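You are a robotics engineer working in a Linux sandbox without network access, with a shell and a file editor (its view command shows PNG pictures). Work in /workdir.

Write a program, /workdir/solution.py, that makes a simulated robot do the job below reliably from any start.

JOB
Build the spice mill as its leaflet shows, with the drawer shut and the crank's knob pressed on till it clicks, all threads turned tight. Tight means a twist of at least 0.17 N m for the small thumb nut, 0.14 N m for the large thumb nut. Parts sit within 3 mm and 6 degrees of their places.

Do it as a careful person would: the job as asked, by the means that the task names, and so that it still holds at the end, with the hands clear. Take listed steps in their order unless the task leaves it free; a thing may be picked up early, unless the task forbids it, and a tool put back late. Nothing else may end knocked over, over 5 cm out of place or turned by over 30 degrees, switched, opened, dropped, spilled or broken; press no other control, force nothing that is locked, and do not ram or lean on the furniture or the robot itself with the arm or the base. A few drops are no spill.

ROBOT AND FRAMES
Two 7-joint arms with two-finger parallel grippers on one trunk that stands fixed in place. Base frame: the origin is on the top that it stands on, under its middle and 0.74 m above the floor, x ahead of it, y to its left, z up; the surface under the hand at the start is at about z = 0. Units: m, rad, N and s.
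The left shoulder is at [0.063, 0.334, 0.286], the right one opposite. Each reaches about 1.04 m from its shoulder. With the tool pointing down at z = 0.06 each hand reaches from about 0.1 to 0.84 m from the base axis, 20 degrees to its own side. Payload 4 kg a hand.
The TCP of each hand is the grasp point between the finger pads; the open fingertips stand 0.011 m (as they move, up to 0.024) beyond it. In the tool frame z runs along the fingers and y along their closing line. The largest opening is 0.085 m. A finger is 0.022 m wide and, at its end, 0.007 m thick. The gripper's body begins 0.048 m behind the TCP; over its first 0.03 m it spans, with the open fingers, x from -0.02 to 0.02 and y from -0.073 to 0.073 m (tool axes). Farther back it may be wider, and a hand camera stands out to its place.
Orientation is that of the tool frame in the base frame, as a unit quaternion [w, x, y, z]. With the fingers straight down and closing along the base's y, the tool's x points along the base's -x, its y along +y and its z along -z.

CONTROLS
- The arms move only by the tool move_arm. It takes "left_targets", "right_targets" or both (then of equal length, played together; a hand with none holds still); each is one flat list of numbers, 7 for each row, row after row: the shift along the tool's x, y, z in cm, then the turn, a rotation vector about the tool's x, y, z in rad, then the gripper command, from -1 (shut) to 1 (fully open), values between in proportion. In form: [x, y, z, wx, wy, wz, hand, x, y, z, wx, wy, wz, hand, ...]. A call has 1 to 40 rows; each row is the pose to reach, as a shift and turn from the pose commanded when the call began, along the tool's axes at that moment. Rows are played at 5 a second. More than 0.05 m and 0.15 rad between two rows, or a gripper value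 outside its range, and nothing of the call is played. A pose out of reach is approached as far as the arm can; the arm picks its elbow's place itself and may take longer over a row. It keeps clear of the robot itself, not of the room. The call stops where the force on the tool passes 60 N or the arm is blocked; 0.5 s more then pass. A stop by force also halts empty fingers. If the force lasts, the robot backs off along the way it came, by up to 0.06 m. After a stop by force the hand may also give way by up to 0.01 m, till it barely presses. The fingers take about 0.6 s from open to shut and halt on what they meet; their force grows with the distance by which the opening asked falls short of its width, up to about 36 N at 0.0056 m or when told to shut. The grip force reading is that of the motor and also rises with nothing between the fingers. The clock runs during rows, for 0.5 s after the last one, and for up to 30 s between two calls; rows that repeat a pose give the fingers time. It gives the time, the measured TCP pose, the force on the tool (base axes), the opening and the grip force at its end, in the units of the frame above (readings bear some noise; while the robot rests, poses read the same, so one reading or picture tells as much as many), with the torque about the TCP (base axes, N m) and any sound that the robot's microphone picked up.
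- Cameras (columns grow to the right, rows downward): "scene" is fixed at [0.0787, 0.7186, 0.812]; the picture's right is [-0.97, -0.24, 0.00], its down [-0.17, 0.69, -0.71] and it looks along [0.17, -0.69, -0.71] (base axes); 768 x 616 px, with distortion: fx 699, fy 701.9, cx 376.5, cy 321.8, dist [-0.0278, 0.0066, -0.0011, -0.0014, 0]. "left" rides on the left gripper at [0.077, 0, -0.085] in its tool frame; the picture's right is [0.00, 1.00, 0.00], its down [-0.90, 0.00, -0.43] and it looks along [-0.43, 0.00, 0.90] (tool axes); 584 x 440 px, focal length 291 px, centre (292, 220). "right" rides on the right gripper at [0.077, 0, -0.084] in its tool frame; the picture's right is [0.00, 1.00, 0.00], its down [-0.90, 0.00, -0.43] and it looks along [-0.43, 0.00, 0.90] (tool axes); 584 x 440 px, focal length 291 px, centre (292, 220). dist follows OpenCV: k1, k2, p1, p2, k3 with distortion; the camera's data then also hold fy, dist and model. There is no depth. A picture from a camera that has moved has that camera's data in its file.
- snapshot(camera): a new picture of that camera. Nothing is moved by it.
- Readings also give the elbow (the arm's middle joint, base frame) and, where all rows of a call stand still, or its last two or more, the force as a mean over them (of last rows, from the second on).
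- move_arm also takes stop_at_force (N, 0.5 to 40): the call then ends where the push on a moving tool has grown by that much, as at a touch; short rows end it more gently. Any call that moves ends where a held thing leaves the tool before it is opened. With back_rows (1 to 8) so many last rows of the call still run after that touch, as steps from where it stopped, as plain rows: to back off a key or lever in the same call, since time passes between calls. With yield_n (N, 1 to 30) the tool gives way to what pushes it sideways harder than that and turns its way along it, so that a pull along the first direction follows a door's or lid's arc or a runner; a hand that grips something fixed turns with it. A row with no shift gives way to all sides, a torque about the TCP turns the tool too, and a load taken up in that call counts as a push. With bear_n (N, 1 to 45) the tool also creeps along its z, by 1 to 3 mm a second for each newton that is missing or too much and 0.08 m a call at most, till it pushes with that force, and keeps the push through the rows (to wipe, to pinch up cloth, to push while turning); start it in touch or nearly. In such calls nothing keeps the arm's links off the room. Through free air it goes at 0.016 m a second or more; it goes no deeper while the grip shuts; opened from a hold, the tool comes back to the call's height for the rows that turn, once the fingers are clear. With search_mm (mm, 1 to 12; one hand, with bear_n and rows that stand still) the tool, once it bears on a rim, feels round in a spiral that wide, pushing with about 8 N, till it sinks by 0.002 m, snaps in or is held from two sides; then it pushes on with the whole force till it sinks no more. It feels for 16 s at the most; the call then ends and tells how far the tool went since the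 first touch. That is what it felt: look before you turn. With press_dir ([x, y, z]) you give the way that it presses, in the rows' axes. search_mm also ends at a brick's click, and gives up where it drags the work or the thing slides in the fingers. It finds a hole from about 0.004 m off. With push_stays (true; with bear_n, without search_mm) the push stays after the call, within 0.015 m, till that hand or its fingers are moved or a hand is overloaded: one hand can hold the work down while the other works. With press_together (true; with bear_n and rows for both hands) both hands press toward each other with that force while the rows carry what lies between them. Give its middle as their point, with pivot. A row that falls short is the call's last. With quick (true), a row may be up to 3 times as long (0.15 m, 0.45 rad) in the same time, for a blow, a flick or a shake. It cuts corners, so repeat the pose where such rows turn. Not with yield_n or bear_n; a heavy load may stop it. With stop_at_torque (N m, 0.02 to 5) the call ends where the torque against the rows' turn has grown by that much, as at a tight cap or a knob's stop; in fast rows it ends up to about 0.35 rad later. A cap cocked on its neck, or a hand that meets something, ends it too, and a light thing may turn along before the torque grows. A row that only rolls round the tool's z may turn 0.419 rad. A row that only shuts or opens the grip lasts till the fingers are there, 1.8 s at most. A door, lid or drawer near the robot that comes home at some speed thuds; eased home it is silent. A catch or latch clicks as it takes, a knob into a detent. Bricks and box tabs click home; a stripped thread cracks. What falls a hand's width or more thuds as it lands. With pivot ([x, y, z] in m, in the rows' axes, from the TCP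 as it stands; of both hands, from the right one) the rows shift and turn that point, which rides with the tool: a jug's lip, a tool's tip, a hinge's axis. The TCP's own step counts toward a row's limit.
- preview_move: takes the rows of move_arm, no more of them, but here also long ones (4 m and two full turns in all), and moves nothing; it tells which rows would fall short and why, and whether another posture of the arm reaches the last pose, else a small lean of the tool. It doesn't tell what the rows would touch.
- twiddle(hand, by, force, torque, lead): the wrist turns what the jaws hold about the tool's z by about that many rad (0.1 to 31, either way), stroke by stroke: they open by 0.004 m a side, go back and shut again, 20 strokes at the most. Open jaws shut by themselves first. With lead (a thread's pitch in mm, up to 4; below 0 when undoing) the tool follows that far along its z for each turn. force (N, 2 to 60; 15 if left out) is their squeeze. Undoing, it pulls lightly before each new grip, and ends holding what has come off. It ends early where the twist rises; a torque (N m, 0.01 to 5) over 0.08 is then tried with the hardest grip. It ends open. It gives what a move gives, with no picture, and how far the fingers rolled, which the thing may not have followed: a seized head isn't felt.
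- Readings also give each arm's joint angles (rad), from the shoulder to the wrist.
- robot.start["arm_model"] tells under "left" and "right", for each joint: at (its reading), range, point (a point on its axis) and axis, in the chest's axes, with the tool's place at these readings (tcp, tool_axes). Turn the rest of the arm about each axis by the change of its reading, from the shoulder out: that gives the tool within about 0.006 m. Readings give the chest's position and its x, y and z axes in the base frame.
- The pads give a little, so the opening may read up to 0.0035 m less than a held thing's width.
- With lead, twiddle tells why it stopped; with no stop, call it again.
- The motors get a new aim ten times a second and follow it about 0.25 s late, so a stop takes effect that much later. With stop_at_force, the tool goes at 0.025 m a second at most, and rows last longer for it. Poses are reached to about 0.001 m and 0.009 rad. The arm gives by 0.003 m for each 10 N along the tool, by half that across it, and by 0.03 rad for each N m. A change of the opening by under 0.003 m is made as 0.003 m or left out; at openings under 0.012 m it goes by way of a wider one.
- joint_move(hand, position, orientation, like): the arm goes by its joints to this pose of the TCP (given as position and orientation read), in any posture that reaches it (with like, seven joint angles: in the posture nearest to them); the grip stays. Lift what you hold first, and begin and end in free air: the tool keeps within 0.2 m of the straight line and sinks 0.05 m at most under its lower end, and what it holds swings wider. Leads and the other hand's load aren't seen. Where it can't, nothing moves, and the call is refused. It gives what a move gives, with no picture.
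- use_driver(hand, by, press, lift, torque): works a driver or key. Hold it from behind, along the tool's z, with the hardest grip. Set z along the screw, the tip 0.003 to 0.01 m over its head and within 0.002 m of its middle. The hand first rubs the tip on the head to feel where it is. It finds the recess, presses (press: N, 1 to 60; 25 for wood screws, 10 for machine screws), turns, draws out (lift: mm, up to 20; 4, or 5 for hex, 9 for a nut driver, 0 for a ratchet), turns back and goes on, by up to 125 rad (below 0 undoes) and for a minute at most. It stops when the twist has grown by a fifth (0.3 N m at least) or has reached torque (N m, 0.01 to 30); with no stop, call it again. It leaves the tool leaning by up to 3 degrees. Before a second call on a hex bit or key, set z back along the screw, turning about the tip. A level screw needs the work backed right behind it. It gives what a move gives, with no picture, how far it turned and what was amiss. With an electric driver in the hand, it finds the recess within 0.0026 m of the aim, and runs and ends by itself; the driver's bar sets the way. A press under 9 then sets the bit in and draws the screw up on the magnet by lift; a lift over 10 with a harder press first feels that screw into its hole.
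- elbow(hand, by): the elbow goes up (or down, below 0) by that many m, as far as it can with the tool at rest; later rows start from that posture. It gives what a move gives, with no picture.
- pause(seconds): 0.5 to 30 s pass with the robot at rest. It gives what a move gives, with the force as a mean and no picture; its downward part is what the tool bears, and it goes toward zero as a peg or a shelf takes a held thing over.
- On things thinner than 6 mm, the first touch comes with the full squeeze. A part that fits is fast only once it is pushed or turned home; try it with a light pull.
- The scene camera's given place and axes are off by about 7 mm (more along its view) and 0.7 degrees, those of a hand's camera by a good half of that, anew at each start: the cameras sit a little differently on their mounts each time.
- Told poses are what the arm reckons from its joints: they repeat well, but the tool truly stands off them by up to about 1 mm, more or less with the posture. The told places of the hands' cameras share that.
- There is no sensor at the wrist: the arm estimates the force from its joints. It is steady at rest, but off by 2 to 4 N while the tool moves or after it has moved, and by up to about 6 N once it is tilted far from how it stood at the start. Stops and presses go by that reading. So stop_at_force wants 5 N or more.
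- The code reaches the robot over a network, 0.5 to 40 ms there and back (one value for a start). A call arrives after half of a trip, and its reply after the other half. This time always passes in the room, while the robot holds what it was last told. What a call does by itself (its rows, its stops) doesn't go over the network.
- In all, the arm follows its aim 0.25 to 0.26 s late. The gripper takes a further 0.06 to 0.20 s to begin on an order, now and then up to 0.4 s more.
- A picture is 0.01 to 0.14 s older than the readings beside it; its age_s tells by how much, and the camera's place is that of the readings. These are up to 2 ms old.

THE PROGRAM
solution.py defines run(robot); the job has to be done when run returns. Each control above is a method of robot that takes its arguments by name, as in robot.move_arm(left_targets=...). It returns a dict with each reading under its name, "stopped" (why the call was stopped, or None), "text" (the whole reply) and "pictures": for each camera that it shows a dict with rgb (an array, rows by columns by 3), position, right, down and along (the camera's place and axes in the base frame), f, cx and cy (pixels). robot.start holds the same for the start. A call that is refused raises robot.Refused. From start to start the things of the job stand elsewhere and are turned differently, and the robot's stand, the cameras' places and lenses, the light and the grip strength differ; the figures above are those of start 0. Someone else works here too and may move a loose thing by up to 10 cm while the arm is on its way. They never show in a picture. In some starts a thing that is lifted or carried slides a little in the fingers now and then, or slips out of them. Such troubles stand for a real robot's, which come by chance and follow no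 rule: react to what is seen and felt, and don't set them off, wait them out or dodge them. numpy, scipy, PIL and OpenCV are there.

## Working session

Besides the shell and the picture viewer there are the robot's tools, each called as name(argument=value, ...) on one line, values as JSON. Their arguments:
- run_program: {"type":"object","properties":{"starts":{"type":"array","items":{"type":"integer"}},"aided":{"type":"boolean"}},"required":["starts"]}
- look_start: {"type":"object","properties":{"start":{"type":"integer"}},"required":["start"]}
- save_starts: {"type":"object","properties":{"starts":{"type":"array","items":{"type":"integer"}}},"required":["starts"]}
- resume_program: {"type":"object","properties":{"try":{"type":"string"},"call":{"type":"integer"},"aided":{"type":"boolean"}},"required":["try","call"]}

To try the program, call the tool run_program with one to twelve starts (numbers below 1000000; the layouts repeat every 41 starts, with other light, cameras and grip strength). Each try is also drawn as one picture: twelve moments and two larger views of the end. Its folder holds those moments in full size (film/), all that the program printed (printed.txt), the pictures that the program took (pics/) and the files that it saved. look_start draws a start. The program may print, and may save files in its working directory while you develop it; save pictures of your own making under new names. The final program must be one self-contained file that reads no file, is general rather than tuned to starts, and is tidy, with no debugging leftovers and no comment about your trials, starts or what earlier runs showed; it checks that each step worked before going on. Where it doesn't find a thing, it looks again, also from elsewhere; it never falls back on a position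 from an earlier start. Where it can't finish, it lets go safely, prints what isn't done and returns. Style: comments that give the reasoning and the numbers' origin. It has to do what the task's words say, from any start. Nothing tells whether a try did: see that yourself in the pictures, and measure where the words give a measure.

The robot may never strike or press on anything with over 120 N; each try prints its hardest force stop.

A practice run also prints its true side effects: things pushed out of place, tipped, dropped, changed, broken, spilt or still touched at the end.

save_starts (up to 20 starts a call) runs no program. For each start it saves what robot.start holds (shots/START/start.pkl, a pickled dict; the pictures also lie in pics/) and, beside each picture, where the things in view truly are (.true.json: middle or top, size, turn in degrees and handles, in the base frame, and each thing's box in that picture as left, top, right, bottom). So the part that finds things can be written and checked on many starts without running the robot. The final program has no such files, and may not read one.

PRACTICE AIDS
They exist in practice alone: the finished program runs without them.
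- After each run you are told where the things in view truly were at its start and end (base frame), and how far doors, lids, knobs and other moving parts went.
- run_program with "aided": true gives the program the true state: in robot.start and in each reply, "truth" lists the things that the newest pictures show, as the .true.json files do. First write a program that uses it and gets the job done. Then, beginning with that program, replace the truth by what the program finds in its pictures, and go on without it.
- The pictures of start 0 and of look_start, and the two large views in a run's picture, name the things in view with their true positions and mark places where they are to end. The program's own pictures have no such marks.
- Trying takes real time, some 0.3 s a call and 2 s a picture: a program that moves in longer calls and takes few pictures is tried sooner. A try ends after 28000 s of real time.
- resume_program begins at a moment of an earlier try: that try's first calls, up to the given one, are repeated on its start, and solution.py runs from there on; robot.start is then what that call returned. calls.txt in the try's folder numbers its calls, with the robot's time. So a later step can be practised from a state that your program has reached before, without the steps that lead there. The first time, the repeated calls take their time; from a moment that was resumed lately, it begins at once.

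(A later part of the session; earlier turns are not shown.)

run_program(starts=[73,74,75,76,77,78,79,80,83,84,59,66], aided=true)

```text
start 73: the program ran to its end; ended at 1432 s after 403 calls; force stops 0; side effects: none; picture: runs/035_start73/film.png
truly, at the start (base frame, m): mill drawer middle [0.244, -0.384, 0.019], turned 79.0 degrees; lower burr middle [0.51, -0.453, 0.007], turned 105.0 degrees; copper bush middle [0.321, -0.351, 0.005], turned -86.0 degrees; upper burr middle [0.292, -0.725, 0.051], turned -43.0 degrees; green burr ring middle [0.211, -0.301, 0.018], turned -90.0 degrees; hopper middle [0.4, -0.272, 0.023], turned -90.0 degrees; pillar middle [0.371, -0.641, 0.018], turned 94.0 degrees; red fibre washer middle [0.256, -0.628, 0.004], turned -29.0 degrees; pillar middle [0.155, -0.522, 0.018], turned 20.0 degrees; red fibre washer middle [0.27, -0.3, 0.004], turned -90.0 degrees; hopper lid middle [0.509, -0.309, 0.011], turned 7.0 degrees; crank middle [0.191, -0.732, 0.014], turned -44.0 degrees; steel collar middle [0.403, -0.76, 0.004], turned 82.0 degrees; small thumb nut middle [0.311, -0.641, 0.007], turned -63.0 degrees; small thumb nut middle [0.239, -0.574, 0.007], turned 126.0 degrees; large thumb nut middle [0.604, -0.796, 0.007], turned -15.0 degrees
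truly, at the end (base frame, m): mill drawer middle [0.385, -0.508, 0.031], turned -90.0 degrees; lower burr middle [0.395, -0.507, 0.073], turned 105.0 degrees; copper bush middle [0.395, -0.507, 0.085], turned -87.0 degrees; green burr ring middle [0.396, -0.507, 0.084], turned -89.0 degrees; hopper middle [0.395, -0.507, 0.125], turned -90.0 degrees; pillar middle [0.395, -0.585, 0.084], turned 93.0 degrees; red fibre washer middle [0.395, -0.585, 0.114], turned 3.0 degrees; pillar middle [0.395, -0.429, 0.084], turned 16.0 degrees; red fibre washer middle [0.395, -0.429, 0.114], turned -15.0 degrees; hopper lid middle [0.395, -0.507, 0.153], turned 8.0 degrees; crank middle [0.395, -0.548, 0.18], turned -90.0 degrees; steel collar middle [0.395, -0.507, 0.187], turned 71.0 degrees; small thumb nut middle [0.395, -0.585, 0.125], turned -68.0 degrees; small thumb nut middle [0.395, -0.429, 0.125], turned 148.0 degrees; large thumb nut middle [0.395, -0.507, 0.199], turned -13.0 degrees; crank knob middle [0.395, -0.593, 0.19], turned 82.0 degrees
t 1432 mishaps 0 hunts 1 aside 0

start 74: the program ran to its end; ended at 1589 s after 444 calls; force stops 0; side effects: none; picture: runs/035_start74/film.png
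truly, at the start (base frame, m): mill drawer middle [0.513, -0.156, 0.019], turned 73.0 degrees; lower burr middle [0.194, -0.147, 0.007], turned 55.0 degrees; copper bush middle [0.253, -0.461, 0.005], turned -23.0 degrees; upper burr middle [0.272, -0.376, 0.051], turned 33.0 degrees; green burr ring middle [0.186, -0.276, 0.018], turned 89.0 degrees; hopper middle [0.472, 0.142, 0.023], turned 8.0 degrees; pillar middle [0.43, -0.376, 0.018], turned 30.0 degrees; red fibre washer middle [0.29, -0.186, 0.004], turned 163.0 degrees; pillar middle [0.4, -0.436, 0.018], turned 66.0 degrees; hopper lid middle [0.489, -0.025, 0.011], turned -119.0 degrees; crank middle [0.293, -0.087, 0.014], turned 57.0 degrees; steel collar middle [0.361, -0.385, 0.004], turned -140.0 degrees; small thumb nut middle [0.28, 0.071, 0.007], turned -177.0 degrees; small thumb nut middle [0.34, 0.084, 0.007], turned -54.0 degrees; large thumb nut middle [0.188, -0.468, 0.007], turned -11.0 degrees; crank knob middle [0.322, -0.518, 0.013], turned -95.0 degrees
truly, at the end (base frame, m): mill drawer middle [0.385, -0.207, 0.031], turned -90.0 degrees; upper burr middle [0.395, -0.207, 0.132], turned -1.0 degrees; green burr ring middle [0.394, -0.207, 0.084], turned 92.0 degrees; hopper middle [0.395, -0.208, 0.125], turned 90.0 degrees; pillar middle [0.395, -0.285, 0.084], turned 29.0 degrees; red fibre washer middle [0.395, -0.129, 0.114], turned 146.0 degrees; pillar middle [0.395, -0.129, 0.084], turned 93.0 degrees; red fibre washer middle [0.395, -0.285, 0.114], turned -72.0 degrees; hopper lid middle [0.395, -0.208, 0.153], turned -125.0 degrees; crank middle [0.395, -0.248, 0.18], turned -90.0 degrees; steel collar middle [0.395, -0.207, 0.187], turned -140.0 degrees; small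 thumb nut middle [0.395, -0.285, 0.125], turned -170.0 degrees; small thumb nut middle [0.395, -0.129, 0.125], turned -47.0 degrees; large thumb nut middle [0.395, -0.207, 0.199], turned -6.0 degrees; crank knob middle [0.395, -0.293, 0.19], turned -93.0 degrees; spice mill leaflet middle [0.679, -0.207, 0.133], turned -90.0 degrees
t 1589 mishaps 0 hunts 1 aside 1

start 75: the program ran to its end; ended at 1561 s after 459 calls; force stops 0; side effects: none; picture: runs/035_start75/film.png
truly, at the start (base frame, m): mill drawer middle [0.239, 0.081, 0.019], turned 10.0 degrees; lower burr middle [0.485, -0.323, 0.007], turned 30.0 degrees; copper bush middle [0.346, -0.37, 0.005], turned 175.0 degrees; upper burr middle [0.517, -0.184, 0.051], turned 145.0 degrees; green burr ring middle [0.254, -0.289, 0.018], turned -169.0 degrees; hopper middle [0.14, -0.14, 0.023], turned -164.0 degrees; pillar middle [0.128, -0.265, 0.018], turned 155.0 degrees; red fibre washer middle [0.298, -0.157, 0.004], turned -89.0 degrees; pillar middle [0.506, -0.419, 0.018], turned -134.0 degrees; red fibre washer middle [0.172, -0.04, 0.004], turned 52.0 degrees; hopper lid middle [0.42, -0.053, 0.011], turned -152.0 degrees; crank middle [0.297, -0.401, 0.014], turned 80.0 degrees; steel collar middle [0.3, -0.505, 0.004], turned -122.0 degrees; small thumb nut middle [0.278, -0.086, 0.007], turned 28.0 degrees; small thumb nut middle [0.532, 0.081, 0.007], turned 106.0 degrees; large thumb nut middle [0.65, -0.444, 0.007], turned -73.0 degrees
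truly, at the end (base frame, m): mill drawer middle [0.385, -0.206, 0.031], turned -90.0 degrees; lower burr middle [0.395, -0.207, 0.073], turned 29.0 degrees; copper bush middle [0.395, -0.207, 0.085], turned 177.0 degrees; upper burr middle [0.395, -0.207, 0.132], turned -178.0 degrees; green burr ring middle [0.395, -0.207, 0.084], turned -167.0 degrees; hopper middle [0.395, -0.207, 0.125], turned 90.0 degrees; pillar middle [0.395, -0.129, 0.084], turned 161.0 degrees; red fibre washer middle [0.395, -0.13, 0.114], turned -125.0 degrees; pillar middle [0.395, -0.286, 0.084], turned -135.0 degrees; red fibre washer middle [0.395, -0.285, 0.114], turned -39.0 degrees; hopper lid middle [0.395, -0.207, 0.153], turned -151.0 degrees; crank middle [0.396, -0.248, 0.18], turned -90.0 degrees; steel collar middle [0.395, -0.207, 0.187], turned -95.0 degrees; small thumb nut middle [0.395, -0.129, 0.125], turned 29.0 degrees; small thumb nut middle [0.395, -0.285, 0.125], turned 109.0 degrees; large thumb nut middle [0.395, -0.207, 0.199], turned -140.0 degrees
t 1561 mishaps 2 hunts 2 aside 1

start 76: the program ran to its end; ended at 1471 s after 434 calls; force stops 0; side effects: none; picture: runs/035_start76/film.png
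truly, at the start (base frame, m): mill drawer middle [0.335, -0.118, 0.019], turned -23.0 degrees; lower burr middle [0.222, -0.262, 0.007], turned 70.0 degrees; copper bush middle [0.246, -0.554, 0.005], turned 167.0 degrees; upper burr middle [0.339, -0.474, 0.051], turned -85.0 degrees; green burr ring middle [0.462, -0.528, 0.018], turned -20.0 degrees; hopper middle [0.565, -0.009, 0.023], turned -169.0 degrees; pillar middle [0.256, -0.477, 0.018], turned -2.0 degrees; red fibre washer middle [0.225, 0.036, 0.004], turned -69.0 degrees; pillar middle [0.286, -0.343, 0.018], turned 87.0 degrees; red fibre washer middle [0.15, -0.261, 0.004], turned 159.0 degrees; hopper lid middle [0.504, -0.232, 0.011], turned -66.0 degrees; crank middle [0.09, -0.536, 0.014], turned 96.0 degrees; steel collar middle [0.212, -0.399, 0.004], turned 168.0 degrees; small thumb nut middle [0.204, -0.108, 0.007], turned 36.0 degrees; small thumb nut middle [0.283, -0.246, 0.007], turned -16.0 degrees; large thumb nut middle [0.541, -0.357, 0.007], turned -59.0 degrees
truly, at the end (base frame, m): mill drawer middle [0.385, -0.307, 0.031], turned -90.0 degrees; green burr ring middle [0.395, -0.306, 0.084], turned -6.0 degrees; hopper middle [0.395, -0.307, 0.125], turned -90.0 degrees; pillar middle [0.395, -0.385, 0.084], turned -3.0 degrees; red fibre washer middle [0.395, -0.385, 0.114], turned -131.0 degrees; pillar middle [0.395, -0.229, 0.084], turned 69.0 degrees; red fibre washer middle [0.395, -0.229, 0.114], turned -175.0 degrees; hopper lid middle [0.395, -0.307, 0.153], turned -65.0 degrees; crank middle [0.395, -0.348, 0.18], turned -91.0 degrees; steel collar middle [0.395, -0.307, 0.187], turned 164.0 degrees; small thumb nut middle [0.395, -0.385, 0.125], turned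 42.0 degrees; small thumb nut middle [0.395, -0.229, 0.125], turned -12.0 degrees; large thumb nut middle [0.395, -0.307, 0.199], turned -56.0 degrees; crank knob middle [0.394, -0.393, 0.19], turned -102.0 degrees; spice mill leaflet middle [0.679, -0.307, 0.133], turned -90.0 degrees
t 1471 mishaps 0 hunts 1 aside 2

start 77: the program ran to its end; ended at 2466 s after 717 calls; force stops 0; side effects: none; picture: runs/035_start77/film.png
truly, at the start (base frame, m): mill drawer middle [0.286, -0.58, 0.019], turned 13.0 degrees; lower burr middle [0.36, -0.729, 0.007], turned -171.0 degrees; copper bush middle [0.273, -0.691, 0.005], turned 75.0 degrees; upper burr middle [0.211, -0.748, 0.051], turned -8.0 degrees; green burr ring middle [0.477, -0.69, 0.018], turned 118.0 degrees; hopper middle [0.438, -0.199, 0.023], turned -8.0 degrees; pillar middle [0.17, -0.6, 0.018], turned -153.0 degrees; red fibre washer middle [0.493, -0.327, 0.004], turned -99.0 degrees; pillar middle [0.517, -0.487, 0.018], turned 40.0 degrees; red fibre washer middle [0.241, -0.256, 0.004], turned -110.0 degrees; hopper lid middle [0.269, -0.448, 0.011], turned -70.0 degrees; crank middle [0.499, -0.793, 0.014], turned 176.0 degrees; steel collar middle [0.404, -0.79, 0.004], turned -165.0 degrees; small thumb nut middle [0.182, -0.278, 0.007], turned 145.0 degrees; small thumb nut middle [0.141, -0.186, 0.007], turned 79.0 degrees; large thumb nut middle [0.08, -0.758, 0.007], turned -121.0 degrees
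truly, at the end (base frame, m): mill drawer middle [0.385, -0.507, 0.031], turned -90.0 degrees; upper burr middle [0.395, -0.507, 0.132], turned 0.0 degrees; green burr ring middle [0.396, -0.507, 0.084], turned 107.0 degrees; hopper middle [0.395, -0.508, 0.125], turned -90.0 degrees; pillar middle [0.395, -0.429, 0.084], turned -115.0 degrees; red fibre washer middle [0.395, -0.585, 0.114], turned -100.0 degrees; pillar middle [0.395, -0.585, 0.084], turned 44.0 degrees; red fibre washer middle [0.395, -0.429, 0.114], turned -56.0 degrees; hopper lid middle [0.395, -0.507, 0.153], turned -72.0 degrees; crank middle [0.238, -0.744, 0.012], turned 180.0 degrees; steel collar middle [0.404, -0.79, 0.004], turned -165.0 degrees; small thumb nut middle [0.395, -0.429, 0.125], turned 148.0 degrees; small thumb nut middle [0.395, -0.585, 0.125], turned 77.0 degrees; large thumb nut middle [0.08, -0.758, 0.007], turned -121.0 degrees; hob knob middle [0.25, -0.087, 0.009], turned -90.0 degrees; red heat sensor middle [0.31, -0.052, 0.006], turned -90.0 degrees
Stopped: the crank is not to be found
Not done: crank, collar, large thumb nut, knob
t 2466 mishaps 4 hunts 9 aside 3

start 78: the program ran to its end; ended at 1533 s after 454 calls; force stops 0; side effects: none; picture: runs/035_start78/film.png
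truly, at the start (base frame, m): mill drawer middle [0.172, 0.249, 0.019], turned -121.0 degrees; lower burr middle [0.22, -0.118, 0.007], turned -53.0 degrees; copper bush middle [0.198, -0.02, 0.005], turned -22.0 degrees; upper burr middle [0.51, -0.339, 0.051], turned -96.0 degrees; green burr ring middle [0.199, -0.208, 0.018], turned 87.0 degrees; hopper middle [0.328, 0.18, 0.023], turned -95.0 degrees; pillar middle [0.454, -0.17, 0.018], turned -172.0 degrees; red fibre washer middle [0.452, -0.004, 0.004], turned 4.0 degrees; pillar middle [0.281, -0.158, 0.018], turned 175.0 degrees; red fibre washer middle [0.108, 0.044, 0.004], turned 146.0 degrees; hopper lid middle [0.495, 0.277, 0.011], turned -124.0 degrees; crank middle [0.312, -0.262, 0.014], turned -61.0 degrees; steel collar middle [0.175, 0.091, 0.004], turned 31.0 degrees; small thumb nut middle [0.195, 0.027, 0.007], turned 130.0 degrees; small thumb nut middle [0.225, 0.082, 0.007], turned -55.0 degrees; large thumb nut middle [0.455, -0.105, 0.007], turned 178.0 degrees
truly, at the end (base frame, m): mill drawer middle [0.335, -0.057, 0.031], turned -89.0 degrees; lower burr middle [0.345, -0.057, 0.073], turned -69.0 degrees; copper bush middle [0.345, -0.057, 0.085], turned -21.0 degrees; upper burr middle [0.345, -0.057, 0.132], turned -90.0 degrees; green burr ring middle [0.345, -0.057, 0.084], turned 85.0 degrees; hopper middle [0.345, -0.057, 0.125], turned -90.0 degrees; pillar middle [0.345, -0.135, 0.084], turned -173.0 degrees; red fibre washer middle [0.345, -0.135, 0.114], turned -27.0 degrees; pillar middle [0.345, 0.02, 0.084], turned -168.0 degrees; red fibre washer middle [0.345, 0.021, 0.114], turned 160.0 degrees; hopper lid middle [0.345, -0.057, 0.153], turned -124.0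 degrees; crank middle [0.345, -0.098, 0.18], turned -90.0 degrees; steel collar middle [0.345, -0.057, 0.187], turned 15.0 degrees; small thumb nut middle [0.345, 0.021, 0.125], turned 137.0 degrees; small thumb nut middle [0.345, -0.135, 0.125], turned -47.0 degrees; large thumb nut middle [0.345, -0.057, 0.199], turned -46.0 degrees
t 1533 mishaps 1 hunts 1 aside 3

start 79: the program ran to its end; ended at 1856 s after 577 calls; force stops 0; side effects: none; picture: runs/035_start79/film.png
truly, at the start (base frame, m): mill drawer middle [0.127, -0.6, 0.019], turned -67.0 degrees; lower burr middle [0.294, -0.408, 0.007], turned -46.0 degrees; copper bush middle [0.597, -0.776, 0.005], turned -42.0 degrees; upper burr middle [0.502, -0.737, 0.051], turned -58.0 degrees; green burr ring middle [0.201, -0.481, 0.018], turned -171.0 degrees; hopper middle [0.381, -0.257, 0.023], turned -84.0 degrees; pillar middle [0.111, -0.809, 0.018], turned 79.0 degrees; red fibre washer middle [0.211, -0.165, 0.004], turned 118.0 degrees; pillar middle [0.284, -0.529, 0.018], turned 175.0 degrees; red fibre washer middle [0.424, -0.134, 0.004], turned -168.0 degrees; hopper lid middle [0.532, -0.235, 0.011], turned 80.0 degrees; crank middle [0.366, -0.708, 0.014], turned 127.0 degrees; steel collar middle [0.281, -0.75, 0.004], turned 22.0 degrees; small thumb nut middle [0.212, -0.227, 0.007], turned 82.0 degrees; small thumb nut middle [0.244, -0.339, 0.007], turned -18.0 degrees; large thumb nut middle [0.453, -0.671, 0.007], turned 80.0 degrees
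truly, at the end (base frame, m): mill drawer middle [0.385, -0.507, 0.031], turned -90.0 degrees; lower burr middle [0.395, -0.507, 0.073], turned -46.0 degrees; green burr ring middle [0.395, -0.506, 0.084], turned -175.0 degrees; hopper middle [0.395, -0.507, 0.125], turned -90.0 degrees; pillar middle [0.395, -0.585, 0.084], turned 81.0 degrees; red fibre washer middle [0.395, -0.429, 0.114], turned 148.0 degrees; pillar middle [0.396, -0.429, 0.084], turned 176.0 degrees; red fibre washer middle [0.395, -0.585, 0.114], turned 176.0 degrees; hopper lid middle [0.395, -0.507, 0.153], turned 78.0 degrees; crank middle [0.395, -0.548, 0.18], turned -90.0 degrees; steel collar middle [0.395, -0.507, 0.187], turned 11.0 degrees; small thumb nut middle [0.395, -0.585, 0.125], turned -140.0 degrees; small thumb nut middle [0.395, -0.429, 0.125], turned 0.0 degrees; large thumb nut middle [0.395, -0.507, 0.199], turned 102.0 degrees; crank knob middle [0.395, -0.593, 0.19], turned 109.0 degrees; spice mill leaflet middle [0.675, -0.516, 0.133], turned -90.0 degrees
t 1856 mishaps 3 hunts 5 aside 6

start 80: the program ran to its end; ended at 1622 s after 493 calls; force stops 0; side effects: none; picture: runs/035_start80/film.png
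truly, at the start (base frame, m): mill drawer middle [0.109, -0.077, 0.019], turned -4.0 degrees; lower burr middle [0.164, 0.019, 0.007], turned -96.0 degrees; copper bush middle [0.153, -0.293, 0.005], turned 115.0 degrees; upper burr middle [0.242, -0.059, 0.051], turned 174.0 degrees; green burr ring middle [0.52, -0.35, 0.018], turned 109.0 degrees; hopper middle [0.147, 0.171, 0.023], turned -66.0 degrees; pillar middle [0.456, -0.405, 0.018], turned 144.0 degrees; red fibre washer middle [0.274, 0.218, 0.004], turned -69.0 degrees; pillar middle [0.282, -0.19, 0.018], turned -112.0 degrees; red fibre washer middle [0.33, 0.293, 0.004], turned 59.0 degrees; hopper lid middle [0.412, 0.155, 0.011], turned 29.0 degrees; crank middle [0.338, -0.281, 0.014], turned 18.0 degrees; steel collar middle [0.481, -0.277, 0.004], turned -153.0 degrees; small thumb nut middle [0.463, 0.041, 0.007], turned 174.0 degrees; small thumb nut middle [0.409, 0.268, 0.007], turned -57.0 degrees; large thumb nut middle [0.226, -0.198, 0.007], turned -129.0 degrees
truly, at the end (base frame, m): mill drawer middle [0.335, -0.057, 0.031], turned -89.0 degrees; green burr ring middle [0.345, -0.057, 0.084], turned 69.0 degrees; hopper middle [0.345, -0.057, 0.125], turned -90.0 degrees; pillar middle [0.345, 0.021, 0.084], turned 143.0 degrees; red fibre washer middle [0.345, 0.021, 0.114], turned -70.0 degrees; pillar middle [0.345, -0.135, 0.084], turned -112.0 degrees; red fibre washer middle [0.345, -0.136, 0.114], turned 58.0 degrees; hopper lid middle [0.345, -0.057, 0.153], turned 28.0 degrees; crank middle [0.345, -0.098, 0.18], turned -90.0 degrees; steel collar middle [0.345, -0.057, 0.187], turned -163.0 degrees; small thumb nut middle [0.345, -0.135, 0.125], turned -179.0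 degrees; small thumb nut middle [0.345, 0.021, 0.125], turned -53.0 degrees; large thumb nut middle [0.345, -0.057, 0.199], turned -122.0 degrees; crank knob middle [0.345, -0.143, 0.19], turned -36.0 degrees; spice mill leaflet middle [0.618, -0.067, 0.133], turned -92.0 degrees; white spacer middle [0.26, 0.563, 0.014], turned -90.0 degrees
t 1622 mishaps 1 hunts 1 aside 6

start 83: the program ran to its end; ended at 1605 s after 460 calls; force stops 0; side effects: none; picture: runs/035_start83/film.png
truly, at the start (base frame, m): lower burr middle [0.24, -0.236, 0.007], turned -178.0 degrees; copper bush middle [0.299, -0.232, 0.005], turned -71.0 degrees; upper burr middle [0.262, -0.15, 0.051], turned 43.0 degrees; green burr ring middle [0.369, -0.294, 0.018], turned 95.0 degrees; hopper middle [0.409, 0.164, 0.023], turned 89.0 degrees; pillar middle [0.271, -0.292, 0.018], turned -3.0 degrees; red fibre washer middle [0.192, 0.097, 0.004], turned -78.0 degrees; pillar middle [0.512, -0.133, 0.018], turned -123.0 degrees; red fibre washer middle [0.31, 0.088, 0.004], turned -49.0 degrees; hopper lid middle [0.288, -0.034, 0.011], turned 82.0 degrees; crank middle [0.512, -0.055, 0.014], turned -26.0 degrees; steel collar middle [0.191, -0.366, 0.004], turned -161.0 degrees; small thumb nut middle [0.211, -0.075, 0.007], turned -99.0 degrees; small thumb nut middle [0.207, 0.007, 0.007], turned 17.0 degrees; large thumb nut middle [0.463, -0.374, 0.007], turned -159.0 degrees; crank knob middle [0.53, -0.343, 0.013], turned 74.0 degrees
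truly, at the end (base frame, m): mill drawer middle [0.385, -0.107, 0.031], turned -90.0 degrees; copper bush middle [0.395, -0.107, 0.085], turned -70.0 degrees; green burr ring middle [0.395, -0.108, 0.084], turned 92.0 degrees; hopper middle [0.396, -0.107, 0.125], turned 90.0 degrees; pillar middle [0.395, -0.029, 0.084], turned -5.0 degrees; red fibre washer middle [0.395, -0.029, 0.114], turned -107.0 degrees; pillar middle [0.395, -0.186, 0.084], turned -122.0 degrees; red fibre washer middle [0.395, -0.185, 0.114], turned -78.0 degrees; hopper lid middle [0.396, -0.107, 0.153], turned 86.0 degrees; crank middle [0.395, -0.148, 0.18], turned -90.0 degrees; steel collar middle [0.395, -0.107, 0.187], turned -166.0 degrees; small thumb nut middle [0.395, -0.029, 0.125], turned -96.0 degrees; small thumb nut middle [0.395, -0.185, 0.125], turned 18.0 degrees; large thumb nut middle [0.395, -0.107, 0.199], turned -145.0 degrees; crank knob middle [0.395, -0.193, 0.19], turned -100.0 degrees; spice mill leaflet middle [0.679, -0.131, 0.133], turned -90.0 degrees
t 1605 mishaps 2 hunts 2 aside 2

start 84: the program ran to its end; ended at 1556 s after 455 calls; force stops 0; side effects: none; picture: runs/035_start84/film.png
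truly, at the start (base frame, m): mill drawer middle [0.205, 0.179, 0.019], turned 119.0 degrees; lower burr middle [0.126, -0.064, 0.007], turned -112.0 degrees; copper bush middle [0.23, -0.274, 0.005], turned 21.0 degrees; upper burr middle [0.382, -0.271, 0.051], turned -132.0 degrees; green burr ring middle [0.037, -0.166, 0.018], turned -141.0 degrees; hopper middle [0.384, 0.241, 0.023], turned -61.0 degrees; pillar middle [0.246, -0.137, 0.018], turned 126.0 degrees; red fibre washer middle [0.202, 0.076, 0.004], turned 53.0 degrees; pillar middle [0.253, -0.372, 0.018], turned 140.0 degrees; red fibre washer middle [0.58, 0.169, 0.004], turned -119.0 degrees; hopper lid middle [0.231, -0.016, 0.011], turned 20.0 degrees; crank middle [0.455, -0.045, 0.014], turned 134.0 degrees; steel collar middle [0.175, -0.149, 0.004], turned -50.0 degrees; small thumb nut middle [0.224, 0.274, 0.007], turned 73.0 degrees; small thumb nut middle [0.474, 0.073, 0.007], turned -108.0 degrees; large thumb nut middle [0.45, -0.149, 0.007], turned 55.0 degrees
truly, at the end (base frame, m): mill drawer middle [0.335, -0.057, 0.031], turned -90.0 degrees; copper bush middle [0.345, -0.057, 0.085], turned 17.0 degrees; upper burr middle [0.345, -0.057, 0.132], turned -91.0 degrees; green burr ring middle [0.344, -0.056, 0.084], turned -143.0 degrees; hopper middle [0.344, -0.057, 0.125], turned -90.0 degrees; pillar middle [0.345, -0.135, 0.084], turned 111.0 degrees; red fibre washer middle [0.345, -0.135, 0.114], turned 53.0 degrees; pillar middle [0.344, 0.021, 0.084], turned 138.0 degrees; red fibre washer middle [0.345, 0.021, 0.114], turned -165.0 degrees; hopper lid middle [0.345, -0.057, 0.153], turned 20.0 degrees; crank middle [0.345, -0.098, 0.18], turned -90.0 degrees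; steel collar middle [0.345, -0.057, 0.187], turned -55.0 degrees; small thumb nut middle [0.345, 0.021, 0.125], turned 83.0 degrees; small thumb nut middle [0.345, -0.135, 0.125], turned -98.0 degrees; large thumb nut middle [0.345, -0.057, 0.199], turned -60.0 degrees; crank knob middle [0.345, -0.143, 0.19], turned -80.0 degrees
t 1556 mishaps 1 hunts 1 aside 2

start 59: the program ran to its end; ended at 1549 s after 469 calls; force stops 0; side effects: none; picture: runs/035_start59/film.png
truly, at the start (base frame, m): mill drawer middle [0.51, 0.04, 0.019], turned -175.0 degrees; lower burr middle [0.252, -0.225, 0.007], turned -82.0 degrees; copper bush middle [0.281, -0.038, 0.005], turned 132.0 degrees; upper burr middle [0.511, -0.207, 0.051], turned 133.0 degrees; green burr ring middle [0.081, -0.213, 0.018], turned 109.0 degrees; hopper middle [0.397, 0.118, 0.023], turned -99.0 degrees; pillar middle [0.229, -0.15, 0.018], turned -5.0 degrees; red fibre washer middle [0.243, 0.05, 0.004], turned -162.0 degrees; pillar middle [0.242, -0.108, 0.018], turned 10.0 degrees; red fibre washer middle [0.193, 0.01, 0.004], turned -86.0 degrees; hopper lid middle [0.61, 0.177, 0.011], turned 2.0 degrees; crank middle [0.491, -0.334, 0.014], turned -123.0 degrees; steel collar middle [0.185, -0.134, 0.004], turned -168.0 degrees; small thumb nut middle [0.325, 0.252, 0.007], turned -17.0 degrees; small thumb nut middle [0.29, 0.033, 0.007], turned 168.0 degrees; large thumb nut middle [0.403, -0.404, 0.007], turned 29.0 degrees
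truly, at the end (base frame, m): mill drawer middle [0.385, -0.107, 0.031], turned -90.0 degrees; copper bush middle [0.395, -0.107, 0.085], turned 131.0 degrees; upper burr middle [0.395, -0.107, 0.132], turned 88.0 degrees; green burr ring middle [0.395, -0.107, 0.084], turned 114.0 degrees; hopper middle [0.395, -0.107, 0.125], turned -90.0 degrees; pillar middle [0.395, -0.029, 0.084], turned -4.0 degrees; red fibre washer middle [0.395, -0.185, 0.114], turned -165.0 degrees; pillar middle [0.395, -0.185, 0.084], turned 7.0 degrees; red fibre washer middle [0.395, -0.029, 0.114], turned -134.0 degrees; hopper lid middle [0.395, -0.107, 0.153], turned -2.0 degrees; crank middle [0.395, -0.148, 0.18], turned -90.0 degrees; steel collar middle [0.395, -0.107, 0.187], turned -177.0 degrees; small thumb nut middle [0.395, -0.185, 0.125], turned -11.0 degrees; small thumb nut middle [0.395, -0.029, 0.125], turned 171.0 degrees; large thumb nut middle [0.395, -0.107, 0.199], turned 37.0 degrees; crank knob middle [0.396, -0.193, 0.19], turned -33.0 degrees
t 1549 mishaps 2 hunts 2 aside 2

start 66: the program ran to its end; ended at 1515 s after 445 calls; force stops 0; side effects: none; picture: runs/035_start66/film.png
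truly, at the start (base frame, m): mill drawer middle [0.262, 0.112, 0.019], turned -110.0 degrees; lower burr middle [0.259, -0.028, 0.007], turned 31.0 degrees; copper bush middle [0.179, -0.007, 0.005], turned -14.0 degrees; upper burr middle [0.518, -0.201, 0.051], turned -27.0 degrees; green burr ring middle [0.238, -0.266, 0.018], turned 104.0 degrees; hopper middle [0.524, 0.215, 0.023], turned 5.0 degrees; pillar middle [0.544, -0.145, 0.018], turned -86.0 degrees; red fibre washer middle [0.498, -0.04, 0.004], turned -77.0 degrees; pillar middle [0.525, -0.315, 0.018], turned -120.0 degrees; red fibre washer middle [0.203, -0.123, 0.004], turned -69.0 degrees; hopper lid middle [0.509, 0.067, 0.011], turned -110.0 degrees; crank middle [0.317, -0.262, 0.014], turned -74.0 degrees; steel collar middle [0.278, -0.137, 0.004], turned 49.0 degrees; small thumb nut middle [0.116, 0.031, 0.007], turned -115.0 degrees; small thumb nut middle [0.277, 0.208, 0.007], turned 96.0 degrees; large thumb nut middle [0.531, -0.091, 0.007], turned -82.0 degrees
truly, at the end (base frame, m): mill drawer middle [0.385, -0.107, 0.031], turned -90.0 degrees; lower burr middle [0.395, -0.107, 0.073], turned 15.0 degrees; upper burr middle [0.395, -0.107, 0.132], turned 0.0 degrees; green burr ring middle [0.395, -0.108, 0.084], turned 109.0 degrees; hopper middle [0.395, -0.107, 0.125], turned -90.0 degrees; pillar middle [0.395, -0.029, 0.084], turned -91.0 degrees; red fibre washer middle [0.395, -0.185, 0.114], turned -120.0 degrees; pillar middle [0.395, -0.185, 0.084], turned -120.0 degrees; red fibre washer middle [0.395, -0.03, 0.114], turned -71.0 degrees; hopper lid middle [0.396, -0.107, 0.153], turned -112.0 degrees; crank middle [0.395, -0.148, 0.18], turned -91.0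 degrees; steel collar middle [0.395, -0.107, 0.187], turned 41.0 degrees; small thumb nut middle [0.395, -0.029, 0.125], turned 26.0 degrees; small thumb nut middle [0.395, -0.185, 0.125], turned 133.0 degrees; large thumb nut middle [0.395, -0.107, 0.199], turned -77.0 degrees; crank knob middle [0.395, -0.193, 0.19], turned -89.0 degrees
t 1515 mishaps 3 hunts 2 aside 0
```

```bash
cd /workdir && export OMP_NUM_THREADS=1 OPENBLAS_NUM_THREADS=1 && python t77.py 035; grep -E "MISHAP|HUNT" runs/035_start77/log.txt | cut -c1-220
```

```text
035_start77 ['crank 302.4mm tilt 90', 'steel collar 337.2mm tilt 0', 'large thumb nut 446.5mm tilt 0', 'no snap'] []
11 of 12
MISHAP Slip: stopped in row 1 (right hand): the held thing left the tool; the commanded pose is now the measured one
HUNT lower burr [360.7, -729.2, 22.2] yaw -0.010 up [-0.002, -0.0, 1.0]
MISHAP Slip: stopped in row 6 (right hand): the held thing left the tool; the commanded pose is now the measured one
HUNT crank [505.8, -772.0, 198.8] yaw 3.092 up [0.004, -0.002, 1.0]
HUNT crank [569.5, -750.1, 0.0] yaw -2.192 up [0.0, 0.0, 1.0]
HUNT crank [593.2, -296.6, 0.0] yaw 0.517 up [0.0, 0.0, 1.0]
HUNT crank [566.5, -753.5, 0.0] yaw -2.174 up [0.0, 0.0, 1.0]
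MISHAP Mishap: the jaws did not close on the part as they should
HUNT crank [565.2, -746.0, 0.0] yaw -2.156 up [0.0, 0.0, 1.0]
HUNT crank [569.8, -751.0, 0.0] yaw -1.569 up [0.0, 0.0, 1.0]
MISHAP Mishap: the fingers met something on their way down
HUNT crank [559.5, -756.9, 0.0] yaw -1.511 up [0.0, 0.0, 1.0]
HUNT crank [387.6, -504.3, 165.4] yaw -1.577 up [0.004, 0.006, 1.0]
```

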